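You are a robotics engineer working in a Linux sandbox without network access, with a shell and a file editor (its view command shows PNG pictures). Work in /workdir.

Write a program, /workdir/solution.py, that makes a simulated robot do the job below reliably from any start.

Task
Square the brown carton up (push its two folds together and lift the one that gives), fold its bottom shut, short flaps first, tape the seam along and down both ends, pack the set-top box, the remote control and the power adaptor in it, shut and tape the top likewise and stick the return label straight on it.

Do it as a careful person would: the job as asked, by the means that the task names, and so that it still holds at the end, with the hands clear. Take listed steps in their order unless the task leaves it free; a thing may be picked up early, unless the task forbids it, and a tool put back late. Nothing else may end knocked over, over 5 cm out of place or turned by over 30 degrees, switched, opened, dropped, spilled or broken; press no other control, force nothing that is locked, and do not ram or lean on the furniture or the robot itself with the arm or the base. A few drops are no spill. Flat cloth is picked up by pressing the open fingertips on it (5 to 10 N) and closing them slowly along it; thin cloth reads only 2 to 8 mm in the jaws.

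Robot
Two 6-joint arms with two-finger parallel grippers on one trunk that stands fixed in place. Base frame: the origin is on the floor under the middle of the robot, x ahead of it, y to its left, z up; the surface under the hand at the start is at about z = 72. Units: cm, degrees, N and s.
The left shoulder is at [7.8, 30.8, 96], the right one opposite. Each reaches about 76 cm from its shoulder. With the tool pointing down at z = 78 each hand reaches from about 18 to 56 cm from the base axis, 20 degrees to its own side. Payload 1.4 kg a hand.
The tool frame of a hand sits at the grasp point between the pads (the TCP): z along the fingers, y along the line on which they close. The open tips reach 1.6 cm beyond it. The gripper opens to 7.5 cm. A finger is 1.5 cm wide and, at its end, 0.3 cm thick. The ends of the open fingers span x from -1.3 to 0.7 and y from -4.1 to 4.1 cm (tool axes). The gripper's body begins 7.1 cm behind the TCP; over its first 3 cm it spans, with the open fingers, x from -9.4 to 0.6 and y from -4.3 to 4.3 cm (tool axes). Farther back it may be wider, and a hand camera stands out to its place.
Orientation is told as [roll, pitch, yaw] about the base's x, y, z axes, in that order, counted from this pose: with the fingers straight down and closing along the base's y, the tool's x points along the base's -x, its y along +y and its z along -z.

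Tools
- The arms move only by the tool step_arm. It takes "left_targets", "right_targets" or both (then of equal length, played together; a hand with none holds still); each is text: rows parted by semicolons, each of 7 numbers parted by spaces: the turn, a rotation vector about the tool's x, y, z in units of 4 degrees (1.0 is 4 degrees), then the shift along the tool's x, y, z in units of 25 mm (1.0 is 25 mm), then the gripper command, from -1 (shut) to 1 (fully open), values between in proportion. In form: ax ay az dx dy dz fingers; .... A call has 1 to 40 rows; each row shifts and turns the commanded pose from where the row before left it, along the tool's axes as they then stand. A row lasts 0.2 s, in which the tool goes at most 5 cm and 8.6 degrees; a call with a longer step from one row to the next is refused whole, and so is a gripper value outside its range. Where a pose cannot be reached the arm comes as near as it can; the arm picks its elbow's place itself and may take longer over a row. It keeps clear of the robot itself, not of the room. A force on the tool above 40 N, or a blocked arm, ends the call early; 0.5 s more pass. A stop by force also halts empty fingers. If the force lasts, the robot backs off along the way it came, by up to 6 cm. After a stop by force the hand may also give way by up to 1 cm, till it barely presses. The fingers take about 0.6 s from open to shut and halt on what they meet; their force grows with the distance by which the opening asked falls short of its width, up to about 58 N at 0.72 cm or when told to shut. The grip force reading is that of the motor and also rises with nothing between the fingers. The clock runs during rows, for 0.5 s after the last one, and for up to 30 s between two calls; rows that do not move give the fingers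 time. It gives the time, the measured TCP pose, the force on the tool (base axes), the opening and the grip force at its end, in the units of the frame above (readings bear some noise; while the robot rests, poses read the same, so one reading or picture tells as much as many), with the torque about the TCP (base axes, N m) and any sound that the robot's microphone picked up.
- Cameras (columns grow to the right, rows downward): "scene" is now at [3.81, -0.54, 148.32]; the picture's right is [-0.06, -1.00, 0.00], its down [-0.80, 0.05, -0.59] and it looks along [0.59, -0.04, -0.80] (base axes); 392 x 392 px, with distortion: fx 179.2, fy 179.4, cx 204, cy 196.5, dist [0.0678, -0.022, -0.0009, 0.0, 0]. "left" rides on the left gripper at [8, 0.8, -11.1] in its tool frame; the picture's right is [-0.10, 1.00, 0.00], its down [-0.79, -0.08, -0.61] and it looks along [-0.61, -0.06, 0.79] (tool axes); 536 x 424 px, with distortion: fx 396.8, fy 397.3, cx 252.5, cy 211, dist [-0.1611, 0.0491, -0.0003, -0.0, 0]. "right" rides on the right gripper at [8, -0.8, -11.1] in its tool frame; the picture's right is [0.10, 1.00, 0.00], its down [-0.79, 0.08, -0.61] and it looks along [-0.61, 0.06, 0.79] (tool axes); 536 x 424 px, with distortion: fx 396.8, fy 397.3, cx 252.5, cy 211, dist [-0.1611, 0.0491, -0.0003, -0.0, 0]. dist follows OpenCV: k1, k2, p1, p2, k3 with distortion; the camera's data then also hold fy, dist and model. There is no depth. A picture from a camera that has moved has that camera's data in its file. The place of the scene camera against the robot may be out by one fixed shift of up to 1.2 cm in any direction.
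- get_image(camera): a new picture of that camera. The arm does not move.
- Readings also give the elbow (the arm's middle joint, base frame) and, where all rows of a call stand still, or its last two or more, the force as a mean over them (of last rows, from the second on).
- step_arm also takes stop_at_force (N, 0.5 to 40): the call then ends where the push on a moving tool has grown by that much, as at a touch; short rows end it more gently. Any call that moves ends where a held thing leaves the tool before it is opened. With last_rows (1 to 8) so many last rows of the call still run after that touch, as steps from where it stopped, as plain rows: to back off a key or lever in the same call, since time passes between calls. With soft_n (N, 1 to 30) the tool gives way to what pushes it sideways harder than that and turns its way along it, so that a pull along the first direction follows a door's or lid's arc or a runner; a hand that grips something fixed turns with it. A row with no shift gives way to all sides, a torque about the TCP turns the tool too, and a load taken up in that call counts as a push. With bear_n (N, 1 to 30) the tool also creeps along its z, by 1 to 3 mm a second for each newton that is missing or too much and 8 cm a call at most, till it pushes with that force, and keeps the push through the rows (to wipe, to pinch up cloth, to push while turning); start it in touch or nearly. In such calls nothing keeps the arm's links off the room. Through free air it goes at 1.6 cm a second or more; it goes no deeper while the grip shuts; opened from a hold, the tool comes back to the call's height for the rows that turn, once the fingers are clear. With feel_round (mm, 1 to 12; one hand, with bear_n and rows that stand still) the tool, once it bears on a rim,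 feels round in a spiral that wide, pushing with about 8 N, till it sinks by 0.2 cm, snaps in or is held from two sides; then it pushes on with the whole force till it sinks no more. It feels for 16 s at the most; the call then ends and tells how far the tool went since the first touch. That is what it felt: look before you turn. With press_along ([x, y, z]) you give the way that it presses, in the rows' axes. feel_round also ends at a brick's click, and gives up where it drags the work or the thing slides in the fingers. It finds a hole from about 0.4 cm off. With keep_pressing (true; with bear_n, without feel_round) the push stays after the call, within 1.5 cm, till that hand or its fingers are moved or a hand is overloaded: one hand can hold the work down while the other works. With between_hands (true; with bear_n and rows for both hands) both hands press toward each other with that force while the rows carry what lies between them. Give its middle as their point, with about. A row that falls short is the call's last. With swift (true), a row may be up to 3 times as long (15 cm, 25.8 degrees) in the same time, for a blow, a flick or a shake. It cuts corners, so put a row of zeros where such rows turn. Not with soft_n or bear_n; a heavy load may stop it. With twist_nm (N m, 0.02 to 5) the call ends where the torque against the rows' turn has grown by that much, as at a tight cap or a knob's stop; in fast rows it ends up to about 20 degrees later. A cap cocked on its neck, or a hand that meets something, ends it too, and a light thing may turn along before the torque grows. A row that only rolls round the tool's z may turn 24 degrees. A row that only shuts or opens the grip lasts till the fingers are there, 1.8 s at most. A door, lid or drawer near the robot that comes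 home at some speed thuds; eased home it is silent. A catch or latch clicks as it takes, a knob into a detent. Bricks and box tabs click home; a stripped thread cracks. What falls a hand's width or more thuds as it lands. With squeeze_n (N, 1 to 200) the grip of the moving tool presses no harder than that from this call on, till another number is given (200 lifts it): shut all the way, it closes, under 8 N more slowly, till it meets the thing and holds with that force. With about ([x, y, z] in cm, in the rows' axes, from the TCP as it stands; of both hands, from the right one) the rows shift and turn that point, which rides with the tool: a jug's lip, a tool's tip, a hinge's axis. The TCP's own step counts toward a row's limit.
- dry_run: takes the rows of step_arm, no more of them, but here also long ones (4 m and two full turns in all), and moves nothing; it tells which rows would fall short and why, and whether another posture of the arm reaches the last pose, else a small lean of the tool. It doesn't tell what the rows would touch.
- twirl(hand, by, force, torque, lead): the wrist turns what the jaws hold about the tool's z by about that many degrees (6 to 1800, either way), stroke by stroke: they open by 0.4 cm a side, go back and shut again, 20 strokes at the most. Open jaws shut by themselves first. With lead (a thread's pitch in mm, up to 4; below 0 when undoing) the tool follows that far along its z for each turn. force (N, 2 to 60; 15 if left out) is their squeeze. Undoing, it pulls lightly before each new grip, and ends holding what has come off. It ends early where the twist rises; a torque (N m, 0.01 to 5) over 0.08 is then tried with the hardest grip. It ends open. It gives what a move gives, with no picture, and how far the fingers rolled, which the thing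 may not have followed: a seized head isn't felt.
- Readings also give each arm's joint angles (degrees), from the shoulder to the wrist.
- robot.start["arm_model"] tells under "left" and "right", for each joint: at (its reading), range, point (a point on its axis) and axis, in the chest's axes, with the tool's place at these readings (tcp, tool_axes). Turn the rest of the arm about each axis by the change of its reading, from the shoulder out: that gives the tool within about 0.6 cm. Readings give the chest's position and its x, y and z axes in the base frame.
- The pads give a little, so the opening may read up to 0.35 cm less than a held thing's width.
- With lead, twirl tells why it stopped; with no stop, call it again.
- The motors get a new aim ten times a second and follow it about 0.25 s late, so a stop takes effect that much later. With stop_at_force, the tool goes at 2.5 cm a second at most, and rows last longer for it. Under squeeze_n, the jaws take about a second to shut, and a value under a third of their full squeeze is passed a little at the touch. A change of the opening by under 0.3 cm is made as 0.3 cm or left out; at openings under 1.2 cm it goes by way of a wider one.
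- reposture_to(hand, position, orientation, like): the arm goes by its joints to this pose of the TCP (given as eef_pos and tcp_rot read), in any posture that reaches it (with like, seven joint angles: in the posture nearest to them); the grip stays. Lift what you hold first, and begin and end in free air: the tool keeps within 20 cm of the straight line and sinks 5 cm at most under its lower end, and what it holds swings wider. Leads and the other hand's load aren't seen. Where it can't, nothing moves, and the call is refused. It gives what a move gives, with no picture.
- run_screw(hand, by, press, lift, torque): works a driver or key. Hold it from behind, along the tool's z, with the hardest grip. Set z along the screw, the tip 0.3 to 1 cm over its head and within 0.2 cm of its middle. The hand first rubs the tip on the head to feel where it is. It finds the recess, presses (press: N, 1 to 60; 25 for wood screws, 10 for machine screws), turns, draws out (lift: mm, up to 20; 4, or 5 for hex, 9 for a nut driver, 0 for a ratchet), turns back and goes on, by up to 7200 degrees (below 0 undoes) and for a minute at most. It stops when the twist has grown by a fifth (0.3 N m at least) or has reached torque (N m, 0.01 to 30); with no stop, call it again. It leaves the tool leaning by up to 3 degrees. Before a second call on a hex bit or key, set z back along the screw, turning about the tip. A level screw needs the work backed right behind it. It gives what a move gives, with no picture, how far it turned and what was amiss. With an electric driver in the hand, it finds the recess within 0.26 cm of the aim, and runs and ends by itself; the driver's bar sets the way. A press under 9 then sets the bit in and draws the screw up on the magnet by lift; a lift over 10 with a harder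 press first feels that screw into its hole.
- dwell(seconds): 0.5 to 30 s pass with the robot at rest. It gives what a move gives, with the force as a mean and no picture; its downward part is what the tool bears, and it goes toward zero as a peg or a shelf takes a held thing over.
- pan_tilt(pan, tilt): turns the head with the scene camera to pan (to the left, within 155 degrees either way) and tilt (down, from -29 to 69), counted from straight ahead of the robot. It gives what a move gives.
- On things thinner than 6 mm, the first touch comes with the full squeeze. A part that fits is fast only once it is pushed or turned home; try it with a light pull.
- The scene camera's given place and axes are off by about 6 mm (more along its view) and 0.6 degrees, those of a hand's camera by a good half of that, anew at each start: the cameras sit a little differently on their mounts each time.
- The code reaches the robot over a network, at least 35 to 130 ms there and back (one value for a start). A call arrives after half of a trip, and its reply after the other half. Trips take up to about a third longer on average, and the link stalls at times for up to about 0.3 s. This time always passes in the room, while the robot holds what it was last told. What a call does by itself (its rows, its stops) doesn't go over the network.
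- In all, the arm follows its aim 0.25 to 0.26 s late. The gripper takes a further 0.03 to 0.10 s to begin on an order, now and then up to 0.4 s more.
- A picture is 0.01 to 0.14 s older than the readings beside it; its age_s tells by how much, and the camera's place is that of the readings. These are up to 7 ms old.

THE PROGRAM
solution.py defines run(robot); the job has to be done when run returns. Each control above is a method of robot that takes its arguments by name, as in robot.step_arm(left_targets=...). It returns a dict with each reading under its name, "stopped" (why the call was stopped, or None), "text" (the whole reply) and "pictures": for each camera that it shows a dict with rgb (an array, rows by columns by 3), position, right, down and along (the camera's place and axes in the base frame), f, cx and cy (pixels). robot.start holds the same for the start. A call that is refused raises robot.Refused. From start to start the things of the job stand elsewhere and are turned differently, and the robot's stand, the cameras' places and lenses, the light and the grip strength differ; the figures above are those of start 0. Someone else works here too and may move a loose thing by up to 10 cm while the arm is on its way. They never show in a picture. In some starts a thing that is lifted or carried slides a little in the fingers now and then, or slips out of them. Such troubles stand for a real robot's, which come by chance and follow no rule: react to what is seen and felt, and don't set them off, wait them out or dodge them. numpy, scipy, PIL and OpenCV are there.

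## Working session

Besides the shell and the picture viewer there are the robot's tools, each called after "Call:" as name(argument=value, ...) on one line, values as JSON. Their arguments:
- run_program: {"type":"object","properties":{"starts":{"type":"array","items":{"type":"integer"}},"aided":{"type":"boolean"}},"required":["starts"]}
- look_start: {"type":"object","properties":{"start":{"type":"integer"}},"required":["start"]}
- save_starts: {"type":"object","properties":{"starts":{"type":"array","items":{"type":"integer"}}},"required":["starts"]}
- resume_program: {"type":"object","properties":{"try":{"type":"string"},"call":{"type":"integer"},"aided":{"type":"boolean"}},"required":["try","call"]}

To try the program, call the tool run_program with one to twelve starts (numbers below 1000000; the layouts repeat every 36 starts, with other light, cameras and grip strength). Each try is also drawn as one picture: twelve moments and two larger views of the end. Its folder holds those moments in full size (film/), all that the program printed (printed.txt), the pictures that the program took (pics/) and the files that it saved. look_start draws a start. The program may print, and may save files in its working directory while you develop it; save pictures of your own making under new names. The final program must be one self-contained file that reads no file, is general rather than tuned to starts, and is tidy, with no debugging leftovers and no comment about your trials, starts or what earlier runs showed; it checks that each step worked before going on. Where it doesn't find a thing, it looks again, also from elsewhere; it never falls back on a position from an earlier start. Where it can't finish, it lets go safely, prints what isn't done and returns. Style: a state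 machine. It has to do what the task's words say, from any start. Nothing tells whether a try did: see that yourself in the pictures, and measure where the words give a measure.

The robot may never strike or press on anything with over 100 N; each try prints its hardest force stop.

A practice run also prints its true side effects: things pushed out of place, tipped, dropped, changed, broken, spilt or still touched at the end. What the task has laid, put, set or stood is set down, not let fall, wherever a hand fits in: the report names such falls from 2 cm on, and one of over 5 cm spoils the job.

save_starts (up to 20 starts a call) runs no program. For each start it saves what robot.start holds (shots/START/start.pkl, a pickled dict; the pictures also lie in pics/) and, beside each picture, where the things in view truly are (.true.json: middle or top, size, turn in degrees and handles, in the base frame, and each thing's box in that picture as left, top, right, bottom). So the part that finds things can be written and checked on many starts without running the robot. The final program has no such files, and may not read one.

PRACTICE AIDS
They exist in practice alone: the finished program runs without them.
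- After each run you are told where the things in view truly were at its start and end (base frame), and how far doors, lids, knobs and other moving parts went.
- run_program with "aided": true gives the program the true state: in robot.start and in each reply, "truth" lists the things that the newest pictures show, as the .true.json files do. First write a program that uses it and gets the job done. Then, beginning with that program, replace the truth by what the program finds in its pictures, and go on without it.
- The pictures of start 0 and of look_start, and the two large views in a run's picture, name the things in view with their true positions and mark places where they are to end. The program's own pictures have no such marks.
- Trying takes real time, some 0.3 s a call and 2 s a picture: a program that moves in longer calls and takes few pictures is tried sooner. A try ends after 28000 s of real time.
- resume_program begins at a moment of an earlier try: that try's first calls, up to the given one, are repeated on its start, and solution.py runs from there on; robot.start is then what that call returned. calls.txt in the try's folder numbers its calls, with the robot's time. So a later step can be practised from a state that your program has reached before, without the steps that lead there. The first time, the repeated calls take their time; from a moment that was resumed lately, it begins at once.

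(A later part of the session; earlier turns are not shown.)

Call:
run_program(starts=[20,34,21,22,17,15], aided=true)

```text
start 20: the program ran to its end; ended at 1697 s after 1110 calls; force stops 0; side effects: rt carton back bottom is still touched; rt gun is still touched; picture: runs/170_start20/film.png
truly, at the start (base frame, cm): brown carton middle [54.0, -18.7, 72.2], turned -90.0 degrees; set-top box middle [46.5, -0.7, 73.4], turned -4.0 degrees; brown carton inside top [49.8, -18.7, 79.8], turned -90.0 degrees; remote control middle [54.5, 8.3, 73.0], turned 3.0 degrees; power adaptor middle [55.8, -2.2, 73.5], turned -91.0 degrees; return label middle [68.8, 2.8, 79.5], turned -90.0 degrees; brown carton front bottom flap middle [45.4, -18.7, 72.2], turned to 0.0 degrees (shut 90.0, open 0.0); brown carton left bottom flap middle [45.8, -15.2, 72.8], turned to 0.0 degrees (shut 90.0, open 0.0); brown carton back bottom flap middle [45.4, -33.7, 73.1], turned to 0.0 degrees (shut 90.0, open 0.0); brown carton left wall middle [54.0, -15.2, 72.8], turned to 2.0 degrees (shut 90.0, open 0.0); brown carton back wall middle [54.0, -33.7, 73.1], turned to 178.0 degrees (shut 90.0, open 0.0); brown carton left top flap middle [62.2, -15.2, 72.8], turned to 0.0 degrees (shut 90.0, open 0.0); brown carton front top flap middle [62.6, -18.7, 72.2], turned to 0.0 degrees (shut 90.0, open 0.0); brown carton back top flap middle [62.6, -33.7, 73.1], turned to 0.0 degrees (shut 90.0, open 0.0); blue tape gun middle [58.4, -56.8, 74.9], turned 10.0 degrees
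truly, at the end (base frame, cm): brown carton middle [39.4, -23.6, 84.4], turned -46.0 degrees; brown carton inside top [44.9, -18.3, 88.6], turned -46.0 degrees; power adaptor middle [43.0, -59.4, 73.5], turned -135.0 degrees; brown carton back bottom flap middle [47.6, -15.4, 89.1], turned to 90.8 degrees (shut 90.0, open 0.0); brown carton back wall middle [50.3, -12.8, 84.4], turned to 89.3 degrees (shut 90.0, open 0.0); blue tape gun middle [23.7, -12.7, 111.1], turned -51.0 degrees; brown carton front bottom flap middle [42.2, -21.0, 89.2], turned to 90.6 degrees (shut 90.0, open 0.0); brown carton right wall middle [52.7, -26.2, 84.4], turned to 90.7 degrees (shut 90.0, open 0.0)
truly, parts that move: brown carton front bottom flap turns from 90 (shut) to 0 (open) degrees: 0 at the start, 0 to 90.7 on the way, 90.6 at the end; brown carton left bottom flap turns from 90 (shut) to 0 (open) degrees: 0 at the start, 0 to 163.7 on the way, 99.1 at the end; brown carton back bottom flap turns from 90 (shut) to 0 (open) degrees: 0 at the start, 0 to 90.8 on the way, 90.8 at the end; brown carton left wall turns from 90 (shut) to 0 (open) degrees: 2 at the start, 2 to 135 on the way, 90.7 at the end; brown carton back wall turns from 90 (shut) to 0 (open) degrees: 178 at the start, 45 to 178 on the way, 89.3 at the end; brown carton left top flap turns from 90 (shut) to 0 (open) degrees: 0 at the start, 0 to 0 on the way, -0 at the end; brown carton front top flap turns from 90 (shut) to 0 (open) degrees: 0 at the start, -3.3 to 5.6 on the way, 5 at the end; brown carton back top flap turns from 90 (shut) to 0 (open) degrees: 0 at the start, -11.8 to 4.4 on the way, 1.2 at the end
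136 make_room: flat e[-0.0 -0.1 0.9] w2
138 square: T0 @50,-15,98 e[-0.2 -0.0 -0.1 1.3] w93/95 f-,0,-,0
165 tumble: T0 @45,-15,85 e[-0.3 -0.0 -4.6 1.9] w89/95 f-,0,0,-
179 tumble: T1 @45,-15,86 e[-0.1 -0.0 0.0 3.0] w89/88 f-,0,0,-
181 fetch_gun; lag-2.1..-0.3>152 205 fold_short: T1 @45,-15,86 e[0.3 0.2 0.0 3.1] w88/90 f-,93,0,0
lag-1.2..0.7>90 lag-1.3..1.0>90 a long flap does not go down
232 fold_long: T1 @42,-21,145 e[0.4 0.7 0.0 7.5] w87/90 f100,93,53,4
lag-1.2..0.4>90 280 fold_long: T1 @45,-17,134 e[-0.6 -0.0 0.0 3.1] w87/90 f100,93,53,53
b0.2/-0.1 b-0.0/6.1 b-1.1/5.8 b-2.2/5.8 #418 right the arm would meet the other arm; short by; ROLL aim 14.6 0.5 5.7 now 14.6 0.5 5.7 shift 1.5 1.9 -0.0 push 0.0 0.0 0.0 tape: the gun has met something
#422 snap; 323 tape: T1 @45,-17,133 e[-0.1 0.5 0.0 0.2] w91/90 f99,95,90,91
b-0.3/0.6 b0.1/6.1 ROLL aim 12.7 0.4 3.5 now 7.4 -1.7 7.1 shift 0.3 0.4 0.1 push -4.5 -0.0 0.0 #502 snap; tape: the gun has met something
432 tape: T1 @45,-17,135 e[-0.2 0.1 0.0 2.4] w91/90 f99,-,90,91
b0.0/1.0 b-0.1/6.1 ROLL aim 12.4 -0.2 3.3 now 7.3 -2.0 7.2 shift -0.0 -0.2 -0.1 push -4.5 -0.0 0.0 #588 snap; tape: the gun has met something
515 tape: T1 @46,-17,135 e[-0.1 0.2 0.0 1.5] w91/90 f99,-,90,91
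b-0.1/0.7 b-0.1/6.1 #672 snap; ROLL aim 12.5 -0.0 3.3 now 7.2 -1.9 7.0 shift 0.1 -0.0 -0.1 push -4.5 -0.0 0.0 tape: the gun has met something
602 tape: T1 @46,-17,134 e[0.0 -0.3 0.0 0.4] w91/90 f99,-,90,91
b-0.0/0.9 b0.2/6.1 ROLL aim 12.4 -0.3 3.6 now 7.3 -1.9 7.7 shift 0.0 -0.3 0.2 push -4.5 -0.0 0.0 #760 snap; tape: the gun has met something
686 tape: T1 @46,-17,136 e[-0.3 0.1 0.0 2.5] w91/90 f99,-,90,91
b-0.1/1.4 b0.2/6.1 ROLL aim 12.5 -0.3 3.6 now 7.4 -1.8 7.9 shift 0.1 -0.3 0.2 push -4.5 -0.0 0.0 #850 snap; tape: the gun has met something
774 tape: T1 @46,-17,135 e[0.5 -0.5 0.0 0.6] w91/90 f99,-,90,-
b0.3/0.7 b0.2/6.1 ROLL aim 12.1 0.0 3.6 now 7.0 -1.7 7.4 shift -0.3 0.0 0.2 push -4.5 -0.0 0.0 #937 snap; tape: the gun has met something
863 tape: T1 @45,-16,136 e[-0.3 0.5 0.0 1.8] w91/90 f99,-,91,91
b-0.0/1.3 b0.0/6.1 ROLL aim 12.4 -0.2 3.4 now 7.4 -1.9 7.5 shift 0.0 -0.2 0.0 push -4.5 -0.0 0.0 #1023 snap; tape: the gun has met something
951 tape: T1 @45,-17,136 e[-0.4 0.2 0.0 1.7] w91/90 f99,-,90,91
b-0.0/0.6 b0.2/6.1 #1108 snap; ROLL aim 12.4 0.0 3.6 now 7.2 -1.8 7.3 shift 0.0 0.0 0.2 push -4.5 -0.0 0.0 tape: the gun has met something
gave up
1037 tape: T1 @46,-17,136 e[0.2 0.4 0.0 1.5] w91/90 f99,-,91,91
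Not done: shut and tape its bottom

start 34: the program ran to its end; ended at 1476 s after 857 calls; force stops 0; side effects: none; picture: runs/170_start34/film.png
truly, at the start (base frame, cm): brown carton middle [39.0, -3.7, 72.2], turned -90.0 degrees; set-top box middle [32.2, 12.3, 73.4], turned -8.0 degrees; brown carton inside top [34.8, -3.7, 79.8], turned -90.0 degrees; remote control middle [31.4, 26.9, 73.0], turned 1.0 degrees; power adaptor middle [44.0, 12.6, 73.5], turned -22.0 degrees; return label middle [53.8, 17.8, 79.5], turned -90.0 degrees; brown carton front bottom flap middle [30.4, -3.7, 72.2], turned to 0.0 degrees (shut 90.0, open 0.0); brown carton left bottom flap middle [30.8, -0.2, 72.8], turned to 0.0 degrees (shut 90.0, open 0.0); brown carton left wall middle [39.0, -0.2, 72.8], turned to 2.0 degrees (shut 90.0, open 0.0); brown carton back bottom flap middle [30.4, -18.7, 73.1], turned to 0.0 degrees (shut 90.0, open 0.0); brown carton back wall middle [39.0, -18.7, 73.1], turned to 178.0 degrees (shut 90.0, open 0.0); brown carton front top flap middle [47.6, -3.7, 72.2], turned to 0.0 degrees (shut 90.0, open 0.0); brown carton left top flap middle [47.2, -0.2, 72.8], turned to 0.0 degrees (shut 90.0, open 0.0); brown carton back top flap middle [47.6, -18.7, 73.1], turned to 0.0 degrees (shut 90.0, open 0.0); label feeder middle [57.1, 17.8, 75.7], turned -90.0 degrees; blue tape gun middle [43.4, -41.8, 74.9], turned 10.0 degrees
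truly, at the end (base frame, cm): brown carton middle [45.9, -16.1, 77.0], turned -38.0 degrees; remote control middle [43.4, -18.5, 73.7], turned 141.0 degrees; blue tape gun middle [37.4, -49.7, 74.9], turned 14.0 degrees; brown carton back top flap middle [38.7, -25.5, 83.2], turned to 68.3 degrees (shut 90.0, open 0.0); brown carton back wall middle [36.5, -28.3, 77.0], turned to 90.7 degrees (shut 90.0, open 0.0); brown carton right top flap middle [50.1, -29.2, 85.2], turned to -1.3 degrees (shut 90.0, open 0.0); brown carton right wall middle [50.0, -29.2, 77.0], turned to 89.3 degrees (shut 90.0, open 0.0); brown carton right bottom flap middle [47.0, -26.8, 72.6], turned to 89.7 degrees (shut 90.0, open 0.0); brown carton front top flap middle [45.7, -16.5, 85.6], turned to 6.1 degrees (shut 90.0, open 0.0)
truly, parts that move: brown carton front bottom flap turns from 90 (shut) to 0 (open) degrees: 0 at the start, 0 to 90.7 on the way, 89.9 at the end; brown carton left bottom flap turns from 90 (shut) to 0 (open) degrees: 0 at the start, 0 to 159.9 on the way, 89.7 at the end; brown carton left wall turns from 90 (shut) to 0 (open) degrees: 2 at the start, 2 to 135 on the way, 89.3 at the end; brown carton back bottom flap turns from 90 (shut) to 0 (open) degrees: 0 at the start, 0 to 90.7 on the way, 89.9 at the end; brown carton back wall turns from 90 (shut) to 0 (open) degrees: 178 at the start, 45 to 178 on the way, 90.7 at the end; brown carton front top flap turns from 90 (shut) to 0 (open) degrees: 0 at the start, -6.2 to 19.1 on the way, 6.1 at the end; brown carton left top flap turns from 90 (shut) to 0 (open) degrees: 0 at the start, -1.2 to 2.5 on the way, 0.6 at the end; brown carton back top flap turns from 90 (shut) to 0 (open) degrees: 0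 at the start, 0 to 114.5 on the way, 68.3 at the end
gauge -1.2 -0.3
40 stow_gun; 64 make_room: flat e[0.0 0.0 -0.3] w2
79 make_room: flat e[0.1 0.1 -0.3] w2
square: a finger has slipped off its fold
81 square: flat e[0.0 2.8 -2.2] w2
98 square: T0 @44,-13,89 e[0.2 -0.1 -0.1 -0.4] w93/94 f-,-0,-,0
120 tumble: T0 @43,-15,85 e[0.3 -0.0 -4.6 0.8] w90/94 f-,-0,0,0
135 tumble: T1 @43,-15,87 e[0.6 0.2 0.0 2.6] w90/90 f-,-0,0,0
137 fetch_gun; lag-1.7..-0.1>152 161 fold_short: T1 @43,-15,86 e[0.6 0.5 0.0 2.1] w88/90 f-,91,0,0
lag-0.6..-0.0>90 lag-1.6..-0.0>90 a long flap does not go down
184 fold_long: T1 @48,-17,130 e[-0.2 -0.4 0.0 1.2] w89/90 f-,91,3,-
lag-1.6..-0.1>90 a long flap does not go down
235 fold_long: T1 @47,-16,134 e[-0.3 -0.3 0.0 0.6] w88/90 f97,91,4,-
lag-1.3..0.2>90 a long flap does not go down
275 fold_long: ?
lag-3.3..-0.1>90 a long flap does not go down
302 fold_long: T1 @47,-16,138 e[-0.5 -0.4 0.0 3.2] w88/90 f97,91,8,-
lag-0.7..-0.0>90 341 fold_long: T1 @46,-17,139 e[0.3 -0.2 0.0 3.2] w90/90 f97,91,51,54
b0.1/0.5 b0.0/6.1 b-0.2/4.4 #460 snap; 383 tape: T1 @46,-16,135 e[0.3 0.5 0.0 -0.8] w89/90 f97,95,91,91
463 check_tape: T1 @46,-17,139 e[0.1 -0.2 0.0 3.4] w89/90 f97,95,91,91
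473 tumble: T1 @45,-15,95 e[-0.4 0.1 4.5 -1.3] w89/90 f-,93,-,-
503 tumble: T2 @45,-15,85 e[0.1 0.1 2.8 1.3] w89/90 f-,1,-,8
519 tumble: T3 @45,-15,84 e[0.3 0.2 0.2 0.7] w89/90 f-,1,-,8
521 pack: T3 @45,-15,86 e[1.5 -0.3 0.2 -0.6] w89/90 f-1,1,0,7 set[0.1 -3.1 2.3 -1]
554 pack: T3 @44,-14,87 e[-0.1 0.4 0.2 -0.4] w89/90 f-1,1,0,7 set[-0.6 -2.5 2.1 3] rem[0.4 4.0 1.7 0]
603 pack: T3 @44,-14,87 e[0.3 0.2 0.2 0.1] w89/90 f-1,1,0,7 set[-0.4 -2.9 2.1 3] rem[0.5 3.6 1.7 -0] pow[0.8 -1.5 5.0 -89]
663 pack: T3 @44,-14,87 e[0.3 0.3 0.2 0.1] w89/90 f-,1,-,7 set[-0.4 -2.9 2.1 3] rem[0.5 3.6 1.7 -0] pow[0.8 -1.5 5.0 -89]
lag0.1..2.1>24 664 fold_short: T3 @44,-15,87 e[0.0 -0.0 0.2 1.3] w89/90 f-,1,-,7
lag0.0..2.6>24 680 fold_short: T3 @44,-15,88 e[0.3 0.1 0.2 2.7] w89/90 f-,1,-,7
lag-1.4..0.7>90 lag-1.5..0.3>90 a long flap does not go down
699 fold_long: T3 @43,-24,135 e[0.8 -0.3 0.2 2.1] w89/90 f1,-1,6,57
lag-6.9..-0.8>90 a long flap does not go down
746 fold_long: T3 @38,-27,128 e[0.8 -0.4 0.2 1.0] w89/90 f1,-1,6,67
lag-5.8..-0.6>90 a long flap does not go down
773 fold_long: T3 @40,-23,133 e[0.8 -0.3 0.2 1.3] w89/90 f1,-1,6,68
fold_long: a finger has slid over the edge of its flap
816 fold_long: T3 @45,-19,132 e[5.0 3.5 0.2 -9.2] w89/90 f1,-1,6,68
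Not done: shut and tape its top

start 21: the program ran to its end; ended at 1184 s after 655 calls; force stops 0; side effects: none; picture: runs/170_start21/film.png
truly, at the start (base frame, cm): brown carton middle [52.1, -21.0, 72.2], turned -73.0 degrees; set-top box middle [44.8, -0.1, 73.4], turned -6.0 degrees; brown carton inside top [48.0, -22.2, 79.8], turned -73.0 degrees; remote control middle [44.2, 10.3, 73.0], turned -160.0 degrees; power adaptor middle [57.4, 0.1, 73.5], turned -74.0 degrees; return label middle [65.2, 0.2, 79.5], turned -93.0 degrees; brown carton left bottom flap middle [43.2, -20.0, 72.8], turned to 0.0 degrees (shut 90.0, open 0.0); brown carton front bottom flap middle [43.8, -23.5, 72.2], turned to 0.0 degrees (shut 90.0, open 0.0); brown carton back bottom flap middle [48.1, -37.9, 73.1], turned to 0.0 degrees (shut 90.0, open 0.0); brown carton left wall middle [51.1, -17.6, 72.8], turned to 2.0 degrees (shut 90.0, open 0.0); brown carton back wall middle [56.4, -35.4, 73.1], turned to 178.0 degrees (shut 90.0, open 0.0); brown carton left top flap middle [59.0, -15.3, 72.8], turned to 0.0 degrees (shut 90.0, open 0.0); brown carton front top flap middle [60.3, -18.5, 72.2], turned to 0.0 degrees (shut 90.0, open 0.0); brown carton back top flap middle [64.7, -32.9, 73.1], turned to 0.0 degrees (shut 90.0, open 0.0)
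truly, at the end (base frame, cm): set-top box middle [44.4, -57.7, 73.4], turned -1.0 degrees; brown carton inside top [49.2, -14.7, 88.6], turned -47.0 degrees; return label middle [65.2, 0.2, 79.5], turned -93.0 degrees; blue tape gun middle [42.1, -39.1, 74.9], turned 46.0 degrees
truly, parts that move: brown carton left bottom flap turns from 90 (shut) to 0 (open) degrees: 0 at the start, 0 to 161.1 on the way, 96.9 at the end; brown carton front bottom flap turns from 90 (shut) to 0 (open) degrees: 0 at the start, 0 to 17.5 on the way, 4.9 at the end; brown carton back bottom flap turns from 90 (shut) to 0 (open) degrees: 0 at the start, 0 to 90.5 on the way, 53.2 at the end; brown carton left wall turns from 90 (shut) to 0 (open) degrees: 2 at the start, 2 to 135 on the way, 91.5 at the end; brown carton back wall turns from 90 (shut) to 0 (open) degrees: 178 at the start, 45 to 178 on the way, 88.5 at the end; brown carton left top flap turns from 90 (shut) to 0 (open) degrees: 0 at the start, -0.6 to 0 on the way, -0.6 at the end; brown carton front top flap turns from 90 (shut) to 0 (open) degrees: 0 at the start, -3.4 to 3.8 on the way, -1.2 at the end; brown carton back top flap turns from 90 (shut) to 0 (open) degrees: 0 at the start, -1.2 to 18.7 on the way, 8.3 at the end
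gauge 0.6 0.0
40 stow_gun; 65 make_room: flat e[-0.0 -0.0 -0.2] w2
95 make_room: flat e[-0.1 2.4 1.8] w2
110 make_room: flat e[0.0 0.2 -1.0] w2
136 make_room: flat e[-0.1 0.0 -0.4] w2
make_room: the carton has not followed the fingers
152 make_room: flat e[-0.1 -0.0 -0.5] w2
171 make_room: flat e[-0.1 -0.0 -0.6] w2
173 square: T0 @50,-15,96 e[-0.0 0.2 -0.1 0.1] w93/95 f-,0,-,0
198 tumble: T0 @47,-15,85 e[-0.5 0.2 -4.6 1.9] w91/94 f-,0,0,-
214 tumble: T1 @47,-15,88 e[-0.2 0.4 0.0 4.8] w91/91 f-,0,0,-
216 fetch_gun; lag-2.1..0.0>152 244 fold_short: T1 @48,-15,86 e[0.5 0.8 0.0 3.3] w89/90 f-,92,0,-
lag-0.8..-0.0>90 lag-3.1..-0.0>90 a long flap does not go down
271 fold_long: ?
lag-3.5..-0.1>90 a long flap does not go down
322 fold_long: ?
lag-3.6..-0.2>90 a long flap does not go down
365 fold_long: ?
lag-2.9..0.1>90 a long flap does not go down
405 fold_long: ?
lag-3.2..-0.0>90 a long flap does not go down
448 fold_long: T1 @49,-15,133 e[-0.4 -0.1 0.0 0.3] w92/90 f-,92,1,-
lag-3.2..0.1>90 a long flap does not go down
489 fold_long: T1 @49,-15,134 e[-0.4 -0.1 0.0 0.2] w91/90 f-,92,2,-
lag-3.1..-0.0>90 a long flap does not go down
528 fold_long: ?
lag-1.3..0.5>90 a long flap does not go down
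569 fold_long: ?
lag-3.3..0.1>90 a long flap does not go down
610 fold_long: T1 @49,-15,133 e[-0.4 -0.2 0.0 -0.2] w92/90 f-,91,5,-
Not done: shut and tape its bottom

start 22: the program ran to its end; ended at 1788 s after 1080 calls; force stops 2, the hardest at 42 N; side effects: none; picture: runs/170_start22/film.png
truly, at the start (base frame, cm): brown carton middle [44.1, -27.8, 72.2], turned -67.0 degrees; set-top box middle [34.5, -5.8, 73.4], turned 5.0 degrees; brown carton inside top [40.2, -29.4, 79.8], turned -67.0 degrees; remote control middle [34.2, 5.1, 73.0], turned 175.0 degrees; power adaptor middle [44.1, -5.8, 73.5], turned -91.0 degrees; return label middle [59.7, -3.9, 79.5], turned -108.0 degrees; brown carton front bottom flap middle [36.1, -31.1, 72.2], turned to 0.0 degrees (shut 90.0, open 0.0); brown carton left bottom flap middle [35.1, -27.7, 72.8], turned to 0.0 degrees (shut 90.0, open 0.0); brown carton back bottom flap middle [41.9, -44.9, 73.1], turned to 0.0 degrees (shut 90.0, open 0.0); brown carton left wall middle [42.7, -24.5, 72.8], turned to 2.0 degrees (shut 90.0, open 0.0); brown carton back wall middle [49.8, -41.6, 73.1], turned to 178.0 degrees (shut 90.0, open 0.0); brown carton left top flap middle [50.4, -21.4, 72.8], turned to 0.0 degrees (shut 90.0, open 0.0); brown carton front top flap middle [52.1, -24.5, 72.2], turned to 0.0 degrees (shut 90.0, open 0.0); brown carton back top flap middle [57.8, -38.3, 73.1], turned to 0.0 degrees (shut 90.0, open 0.0); blue tape gun middle [53.0, -58.3, 74.9], turned 9.0 degrees; label feeder middle [62.8, -4.9, 75.7], turned -108.0 degrees
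truly, at the end (base frame, cm): brown carton middle [51.1, -10.1, 77.0], turned -47.0 degrees; return label middle [43.7, -18.9, 82.0], turned -135.0 degrees; blue tape gun middle [53.1, -58.3, 74.9], turned 8.0 degrees; brown carton back wall middle [40.4, -21.1, 77.0], turned to 92.5 degrees (shut 90.0, open 0.0); brown carton back top flap middle [43.2, -18.4, 81.8], turned to 90.2 degrees (shut 90.0, open 0.0)
truly, parts that move: brown carton front bottom flap turns from 90 (shut) to 0 (open) degrees: 0 at the start, -0.2 to 90.5 on the way, 90 at the end; brown carton left bottom flap turns from 90 (shut) to 0 (open) degrees: 0 at the start, 0 to 158.1 on the way, 89.7 at the end; brown carton back bottom flap turns from 90 (shut) to 0 (open) degrees: 0 at the start, -0.8 to 90.4 on the way, 90 at the end; brown carton left wall turns from 90 (shut) to 0 (open) degrees: 2 at the start, 2 to 135 on the way, 87.5 at the end; brown carton back wall turns from 90 (shut) to 0 (open) degrees: 178 at the start, 45 to 178 on the way, 92.5 at the end; brown carton left top flap turns from 90 (shut) to 0 (open) degrees: 0 at the start, 0 to 160.7 on the way, 97.6 at the end; brown carton front top flap turns from 90 (shut) to 0 (open) degrees: 0 at the start, -2.1 to 90.5 on the way, 90.4 at the end; brown carton back top flap turns from 90 (shut) to 0 (open) degrees: 0 at the start, -5.5 to 90.5 on the way, 90.2 at the end
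e[0.1 -0.2 -0.1 1.2] w93/94 f-,-0,0,0
160 tumble: T0 @41,-15,85 e[0.1 -0.2 -4.6 0.1] w87/95 f-,-0,0,0
175 tumble: T1 @41,-15,87 e[0.1 0.1 0.0 1.7] w87/88 f-,-0,0,0
177 fetch_gun; lag-1.6..0.0>152 202 fold_short: T1 @41,-15,87 e[0.7 0.4 0.0 2.5] w87/90 f-,96,0,0
lag-1.4..0.3>90 lag-1.1..0.9>90 a long flap does not go down
228 fold_long: T1 @42,-21,147 e[0.7 1.0 0.0 8.0] w87/90 f96,91,53,-1
lag-0.9..0.0>90 277 fold_long: T1 @45,-17,137 e[-0.2 0.1 0.0 2.0] w87/90 f96,91,53,53
b0.2/0.1 b0.4/6.1 b-2.2/5.8 ROLL aim 12.5 1.1 3.8 now 8.7 -1.3 6.1 shift 0.1 1.1 0.4 push -4.5 0.0 0.0 #396 snap; tape: the gun has met something
#399 right the arm would meet the robot's body; short; 317 tape: T1 @45,-16,135 e[0.2 0.7 0.0 -0.3] w87/90 f96,91,90,90
b-0.1/1.2 b0.2/6.1 b-0.8/4.2 #490 snap; 410 tape: T1 @45,-17,135 e[0.0 0.9 0.0 -1.7] w88/90 f96,-,90,90
493 check_tape: T1 @45,-18,141 e[-0.1 -0.3 0.0 3.9] w88/90 f96,-,90,90
503 tumble: T1 @45,-15,95 e[-0.2 0.2 4.7 0.4] w88/90 f-,90,-,-
538 tumble: T2 @43,-17,85 e[-0.1 -0.2 2.8 2.5] w88/90 f-,-0,0,1
556 tumble: T3 @43,-17,86 e[-0.1 0.2 0.2 3.1] w88/90 f-,-0,0,1
558 pack: T3 @43,-17,85 e[1.6 -0.4 0.2 2.6] w88/90 f-0,-0,-1,0 set[-0.3 -3.6 2.1 -1]
591 pack: T3 @42,-17,84 e[0.1 -0.1 0.2 1.9] w88/90 f-0,-0,-1,0 set[-0.5 -2.9 2.1 0] rem[-0.4 3.7 1.7 0]
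624 pack: T3 @42,-17,85 e[0.5 -0.1 0.2 3.0] w88/90 f-0,-0,-1,-1 set[-0.5 -3.2 2.1 -1] rem[-0.5 3.3 1.7 -1] pow[0.7 -3.9 5.0 -90]
658 pack: T3 @42,-17,85 e[0.4 -0.1 0.2 3.0] w88/90 f-,-0,-1,-1 set[-0.5 -3.2 2.1 -1] rem[-0.5 3.3 1.7 -1] pow[0.7 -3.9 5.0 -90]
lag-2.2..0.1>152 659 fold_short: T3 @42,-17,86 e[0.3 -0.0 0.2 4.3] w88/90 f-,98,-1,-0
STOP 699 F -0.8 0.4 -0.2 / 0.2 -1.0 -0.1 row 11 (left hand): the arm was blocked (hand on something outside)
STOP 750 F -0.1 -0.2 -0.9 / -0.7 -0.1 0.4 row 5 (left hand): the arm was blocked (hand on something outside)
lag-1.1..0.0>90 lag-0.4..0.2>90 684 fold_long: T3 @45,-15,135 e[-0.3 0.0 0.2 1.5] w88/90 f-,97,-,53
#814 rip, snap, rip; b0.3/0.6 b0.3/6.1 b-0.1/4.7 #862 snap; 788 tape: T3 @45,-15,133 e[0.1 0.5 0.2 -0.9] w88/90 f98,97,90,90
865 check_tape: T3 @45,-15,136 e[0.0 -0.1 0.2 1.8] w88/90 f-,97,-,90
875 peel; 896 stick; 910 peel; 930 stick; STOP 960 F -1.9 1.8 3.0 / -0.5 0.7 -0.6 row 1 (left hand): force at 42 N
944 peel; 962 stick; STOP 990 F -3.9 1.1 3.0 / -0.3 0.4 -0.5 row 1 (left hand): force at 40 N
975 peel; 992 stick; 1005 peel; 1018 stick; 1035 press: L[-0.9 -3.8 5.0] y2 t0
1056 return_gun; The carton is packed, taped and labelled.

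start 17: the program ran to its end; ended at 1595 s after 1025 calls; force stops 0; side effects: none; picture: runs/170_start17/film.png
truly, at the start (base frame, cm): brown carton middle [42.0, -24.9, 72.2], turned -75.0 degrees; set-top box middle [36.2, -6.5, 73.4], turned 13.0 degrees; brown carton inside top [37.9, -26.0, 79.8], turned -75.0 degrees; remote control middle [35.9, 4.8, 73.0], turned 16.0 degrees; power adaptor middle [52.2, -3.4, 73.5], turned -176.0 degrees; return label middle [61.9, 1.9, 79.5], turned -93.0 degrees; brown carton left bottom flap middle [33.1, -23.6, 72.8], turned to 0.0 degrees (shut 90.0, open 0.0); brown carton front bottom flap middle [33.6, -27.1, 72.2], turned to 0.0 degrees (shut 90.0, open 0.0); brown carton left wall middle [41.1, -21.5, 72.8], turned to 2.0 degrees (shut 90.0, open 0.0); brown carton left top flap middle [49.1, -19.4, 72.8], turned to 0.0 degrees (shut 90.0, open 0.0); brown carton back bottom flap middle [37.4, -41.6, 73.1], turned to 0.0 degrees (shut 90.0, open 0.0); brown carton front top flap middle [50.3, -22.7, 72.2], turned to 0.0 degrees (shut 90.0, open 0.0); brown carton back wall middle [45.8, -39.4, 73.1], turned to 178.0 degrees (shut 90.0, open 0.0); brown carton back top flap middle [54.1, -37.2, 73.1], turned to 0.0 degrees (shut 90.0, open 0.0)
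truly, at the end (base frame, cm): brown carton middle [51.6, -13.3, 77.0], turned -46.0 degrees; return label middle [43.5, -22.3, 82.0], turned -135.0 degrees; brown carton back wall middle [41.0, -24.5, 77.0], turned to 92.5 degrees (shut 90.0, open 0.0); brown carton back top flap middle [43.8, -21.8, 81.8], turned to 90.1 degrees (shut 90.0, open 0.0); blue tape gun middle [49.8, -64.6, 74.9], turned 9.0 degrees; brown carton left top flap middle [41.2, -13.5, 80.9], turned to 97.5 degrees (shut 90.0, open 0.0); brown carton front top flap middle [48.8, -16.0, 81.8], turned to 90.4 degrees (shut 90.0, open 0.0)
truly, parts that move: brown carton left bottom flap turns from 90 (shut) to 0 (open) degrees: 0 at the start, 0 to 164.2 on the way, 89.7 at the end; brown carton front bottom flap turns from 90 (shut) to 0 (open) degrees: 0 at the start, -0.2 to 90.6 on the way, 90 at the end; brown carton left wall turns from 90 (shut) to 0 (open) degrees: 2 at the start, 2 to 135 on the way, 87.5 at the end; brown carton left top flap turns from 90 (shut) to 0 (open) degrees: 0 at the start, 0 to 160.5 on the way, 97.5 at the end; brown carton back bottom flap turns from 90 (shut) to 0 (open) degrees: 0 at the start, -0.2 to 90.4 on the way, 90.2 at the end; brown carton front top flap turns from 90 (shut) to 0 (open) degrees: 0 at the start, -3.6 to 90.5 on the way, 90.4 at the end; brown carton back wall turns from 90 (shut) to 0 (open) degrees: 178 at the start, 45 to 178 on the way, 92.5 at the end; brown carton back top flap turns from 90 (shut) to 0 (open) degrees: 0 at the start, -10.5 to 90.5 on the way, 90.1 at the end
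: T1 @41,-22,150 e[-0.0 0.9 0.0 2.8] w87/90 f100,94,53,1
lag-1.0..-0.2>90 285 fold_long: T1 @45,-17,136 e[-0.0 0.2 0.0 1.4] w88/90 f100,94,53,53
b0.5/0.7 b0.4/6.1 b-0.1/4.4 #404 snap; 322 tape: T1 @45,-17,134 e[0.4 0.6 0.0 -0.9] w88/90 f100,94,90,90
407 check_tape: T1 @45,-18,137 e[0.2 -0.1 0.0 2.1] w88/90 f100,94,90,90
417 tumble: T1 @45,-15,95 e[0.6 0.2 4.7 -1.3] w88/90 f-,93,-,-
447 tumble: T2 @45,-15,85 e[0.7 -0.1 2.8 1.9] w88/90 f-,-0,-,1
462 tumble: T3 @45,-15,86 e[0.3 0.1 0.2 3.0] w88/90 f-,-0,-,1
464 pack: T3 @45,-15,85 e[0.5 -0.1 0.2 1.9] w88/90 f-0,-0,-1,1 set[0.1 -2.8 2.1 0]
498 pack: T3 @45,-15,86 e[0.9 -0.1 0.2 2.8] w88/90 f-0,-0,-1,1 set[-0.0 -3.8 2.1 2] rem[-0.5 3.1 1.7 0]
pack: the left hand finds no place to look from
528 pack: T3 @45,-15,85 e[0.4 0.1 0.2 2.1] w88/90 f-,-0,-,1 set[-0.2 -3.3 2.1 3] rem[-0.7 3.6 1.7 1]
pack: the left hand finds no place to look from
536 pack: T3 @45,-15,85 e[0.4 0.1 0.2 2.1] w88/90 f-,-0,-,1 set[-0.2 -3.3 2.1 3] rem[-0.7 3.6 1.7 1]
pack: the left hand finds no place to look from
544 pack: T3 @45,-15,86 e[0.4 0.1 0.2 2.6] w88/90 f-,-0,-,1 set[-0.2 -3.4 2.1 2] rem[-0.7 3.5 1.7 0]
pack: the left hand finds no place to look from
552 pack: T3 @45,-15,86 e[0.4 0.1 0.2 2.8] w88/90 f-,-0,-,1 set[-0.2 -3.3 2.1 2] rem[-0.7 3.6 1.7 0]
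560 pack: T3 @45,-15,85 e[0.5 0.0 0.2 1.9] w88/90 f-0,-0,-1,-0 set[-0.2 -3.4 2.1 3] rem[-0.6 3.5 1.7 1] pow[0.5 -4.0 5.0 90]
595 pack: T3 @45,-15,85 e[0.5 0.1 0.2 1.9] w88/90 f-,-0,-,-0 set[-0.2 -3.4 2.1 3] rem[-0.6 3.5 1.7 1] pow[0.5 -4.0 5.0 90]
lag-2.4..-0.1>152 596 fold_short: T3 @45,-15,87 e[0.3 -0.0 0.2 3.5] w88/90 f-,95,-,-0
lag-1.1..0.0>90 lag-0.8..0.2>90 621 fold_long: T3 @45,-19,136 e[-0.3 0.2 0.2 1.5] w88/90 f98,95,53,53
b0.7/0.6 b0.3/6.1 #759 snap, rip; b-0.1/4.1 #765 snap; 688 tape: T3 @45,-19,135 e[-0.2 0.4 0.2 0.7] w88/90 f98,95,90,90
the tape does not run all along the seam
768 check_tape: T3 @45,-19,135 e[0.1 -0.0 0.2 1.6] w88/90 f98,95,90,90
b0.5/0.8 b-0.0/6.1 #840 snap, rip; b-0.6/4.0 #850 snap; 778 tape: T3 @45,-19,134 e[-0.1 0.5 0.2 -0.4] w88/90 f98,-,90,90
the tape does not run all along the seam
853 check_tape: T3 @45,-20,135 e[0.1 -0.0 0.2 1.2] w88/90 f98,-,90,90
b0.4/0.8 b0.1/6.1 b-0.3/4.1 #941 snap, rip, snap, rip, snap; 863 tape: T3 @45,-19,133 e[0.2 0.6 0.2 -1.5] w88/90 f98,-,90,90
944 check_tape: T3 @45,-20,135 e[0.1 0.0 0.2 1.2] w88/90 f98,-,90,90
952 peel; 966 stick; 981 press: L[-0.5 -4.4 5.0] y1 t0
998 return_gun; The carton is packed, taped and labelled.

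start 15: the program ran to its end; ended at 1305 s after 819 calls; force stops 0; side effects: none; picture: runs/170_start15/film.png
truly, at the start (base frame, cm): brown carton middle [50.7, -10.5, 72.2], turned -82.0 degrees; set-top box middle [42.2, 16.5, 73.4], turned 115.0 degrees; brown carton inside top [46.5, -11.1, 79.8], turned -82.0 degrees; remote control middle [58.1, 18.8, 73.0], turned 171.0 degrees; power adaptor middle [60.3, 9.5, 73.5], turned -86.0 degrees; return label middle [71.5, 13.6, 79.5], turned -110.0 degrees; brown carton left bottom flap middle [42.0, -8.2, 72.8], turned to 0.0 degrees (shut 90.0, open 0.0); brown carton front bottom flap middle [42.2, -11.7, 72.2], turned to 0.0 degrees (shut 90.0, open 0.0); brown carton back bottom flap middle [44.3, -26.6, 73.1], turned to 0.0 degrees (shut 90.0, open 0.0); brown carton left wall middle [50.2, -7.0, 72.8], turned to 2.0 degrees (shut 90.0, open 0.0); brown carton back wall middle [52.9, -25.3, 73.1], turned to 178.0 degrees (shut 90.0, open 0.0); brown carton left top flap middle [58.3, -5.8, 72.8], turned to 0.0 degrees (shut 90.0, open 0.0); brown carton front top flap middle [59.2, -9.2, 72.2], turned to 0.0 degrees (shut 90.0, open 0.0); brown carton back top flap middle [61.4, -24.1, 73.1], turned to 0.0 degrees (shut 90.0, open 0.0)
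truly, at the end (base frame, cm): return label middle [43.9, -21.8, 82.1], turned -136.0 degrees; brown carton back wall middle [40.9, -24.0, 77.0], turned to 92.5 degrees (shut 90.0, open 0.0); brown carton back top flap middle [43.7, -21.4, 81.8], turned to 90.0 degrees (shut 90.0, open 0.0); brown carton right wall middle [53.9, -26.7, 77.0], turned to 87.5 degrees (shut 90.0, open 0.0); blue tape gun middle [58.7, -45.7, 74.9], turned -2.0 degrees; brown carton left top flap middle [41.3, -13.0, 80.7], turned to 100.7 degrees (shut 90.0, open 0.0); brown carton front top flap middle [48.9, -15.6, 81.8], turned to 90.4 degrees (shut 90.0, open 0.0)
truly, parts that move: brown carton left bottom flap turns from 90 (shut) to 0 (open) degrees: 0 at the start, 0 to 160.5 on the way, 89.7 at the end; brown carton front bottom flap turns from 90 (shut) to 0 (open) degrees: 0 at the start, -1.2 to 90.5 on the way, 90 at the end; brown carton back bottom flap turns from 90 (shut) to 0 (open) degrees: 0 at the start, -1.2 to 90.5 on the way, 90.2 at the end; brown carton left wall turns from 90 (shut) to 0 (open) degrees: 2 at the start, 2 to 135 on the way, 87.5 at the end; brown carton back wall turns from 90 (shut) to 0 (open) degrees: 178 at the start, 45 to 178 on the way, 92.5 at the end; brown carton left top flap turns from 90 (shut) to 0 (open) degrees: 0 at the start, 0 to 165.5 on the way, 100.7 at the end; brown carton front top flap turns from 90 (shut) to 0 (open) degrees: 0 at the start, -0.4 to 90.6 on the way, 90.4 at the end; brown carton back top flap turns from 90 (shut) to 0 (open) degrees: 0 at the start, -1.9 to 90.4 on the way, 90 at the end
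gauge -0.9 -0.8
40 stow_gun; 65 make_room: flat e[0.0 -0.0 -0.6] w2
95 make_room: flat e[-0.1 0.0 -1.2] w2
110 make_room: flat e[-0.1 0.0 -1.2] w2
square: a finger has slipped off its fold
112 square: flat e[-0.2 2.5 -2.9] w2
132 square: T0 @48,-15,91 e[0.3 -0.1 -0.1 -0.9] w93/95 f-,0,-,0
153 tumble: T0 @45,-13,95 e[0.4 0.3 -4.6 -3.6] w86/94 f-,0,0,-
168 tumble: T1 @45,-13,99 e[-0.0 0.3 0.0 0.6] w86/84 f-,0,0,-
170 fetch_gun; lag-1.9..0.0>152 193 fold_short: T1 @45,-13,99 e[0.3 0.5 0.0 1.1] w87/90 f-,100,-0,-
lag-0.7..0.1>90 lag-0.8..-0.1>90 219 fold_long: T1 @44,-18,141 e[-0.8 0.0 0.0 3.6] w87/90 f98,95,53,53
b-0.0/0.5 b-0.1/6.1 b-0.3/4.3 #343 snap; 269 tape: T1 @46,-17,136 e[0.5 0.5 0.0 -1.7] w88/90 f98,95,90,90
346 check_tape: T1 @45,-18,140 e[0.0 -0.1 0.0 2.4] w88/90 f98,95,90,90
355 tumble: T1 @49,-15,95 e[0.2 0.0 4.7 -0.8] w88/90 f-,94,-,-
384 tumble: T2 @45,-15,85 e[0.4 0.0 2.8 0.1] w88/90 f-,-0,-,1
397 tumble: T3 @45,-15,87 e[0.2 0.2 0.2 2.2] w88/90 f-,-0,-,1
pack: a finger has come down on the set-top box
399 pack: T3 @45,-15,88 e[-0.0 0.3 0.2 2.8] w88/90 f-,-0,-,1 
425 pack: T3 @45,-15,86 e[1.3 0.1 0.2 0.5] w88/90 f0,-0,-0,0 set[-0.6 -3.2 2.1 0]
481 pack: T3 @44,-15,86 e[0.3 0.0 0.2 0.5] w88/90 f0,-0,-0,0 set[-0.5 -2.8 2.1 1] rem[-3.7 4.2 1.7 1]
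535 pack: T3 @44,-15,88 e[0.2 0.2 0.2 2.6] w88/90 f0,-0,-0,0 set[-0.6 -2.7 2.1 -1] rem[-4.0 4.2 1.7 -1] pow[0.3 -3.3 5.0 90]
564 pack: T3 @44,-15,88 e[0.1 0.3 0.2 2.6] w88/90 f-,-0,-,0 set[-0.6 -2.7 2.1 -1] rem[-4.0 4.2 1.7 -1] pow[0.3 -3.3 5.0 90]
lag-2.2..-0.2>152 565 fold_short: T3 @43,-15,89 e[-0.2 0.3 0.2 3.2] w88/90 f-,92,-,0
lag-0.8..-0.0>90 lag-0.8..0.2>90 591 fold_long: T3 @45,-19,135 e[-0.6 0.3 0.2 1.2] w88/90 f101,92,53,53
b0.2/0.5 b-0.0/6.1 b-0.1/4.4 #735 snap, rip, snap; 658 tape: T3 @46,-19,132 e[0.2 0.5 0.2 -1.1] w88/90 f101,92,91,90
738 check_tape: T3 @46,-19,134 e[0.1 -0.1 0.2 1.4] w88/90 f101,92,91,90
746 peel; 759 stick; 777 press: L[-0.7 -4.0 5.1] y1 t0
797 return_gun; The carton is packed, taped and labelled.
```

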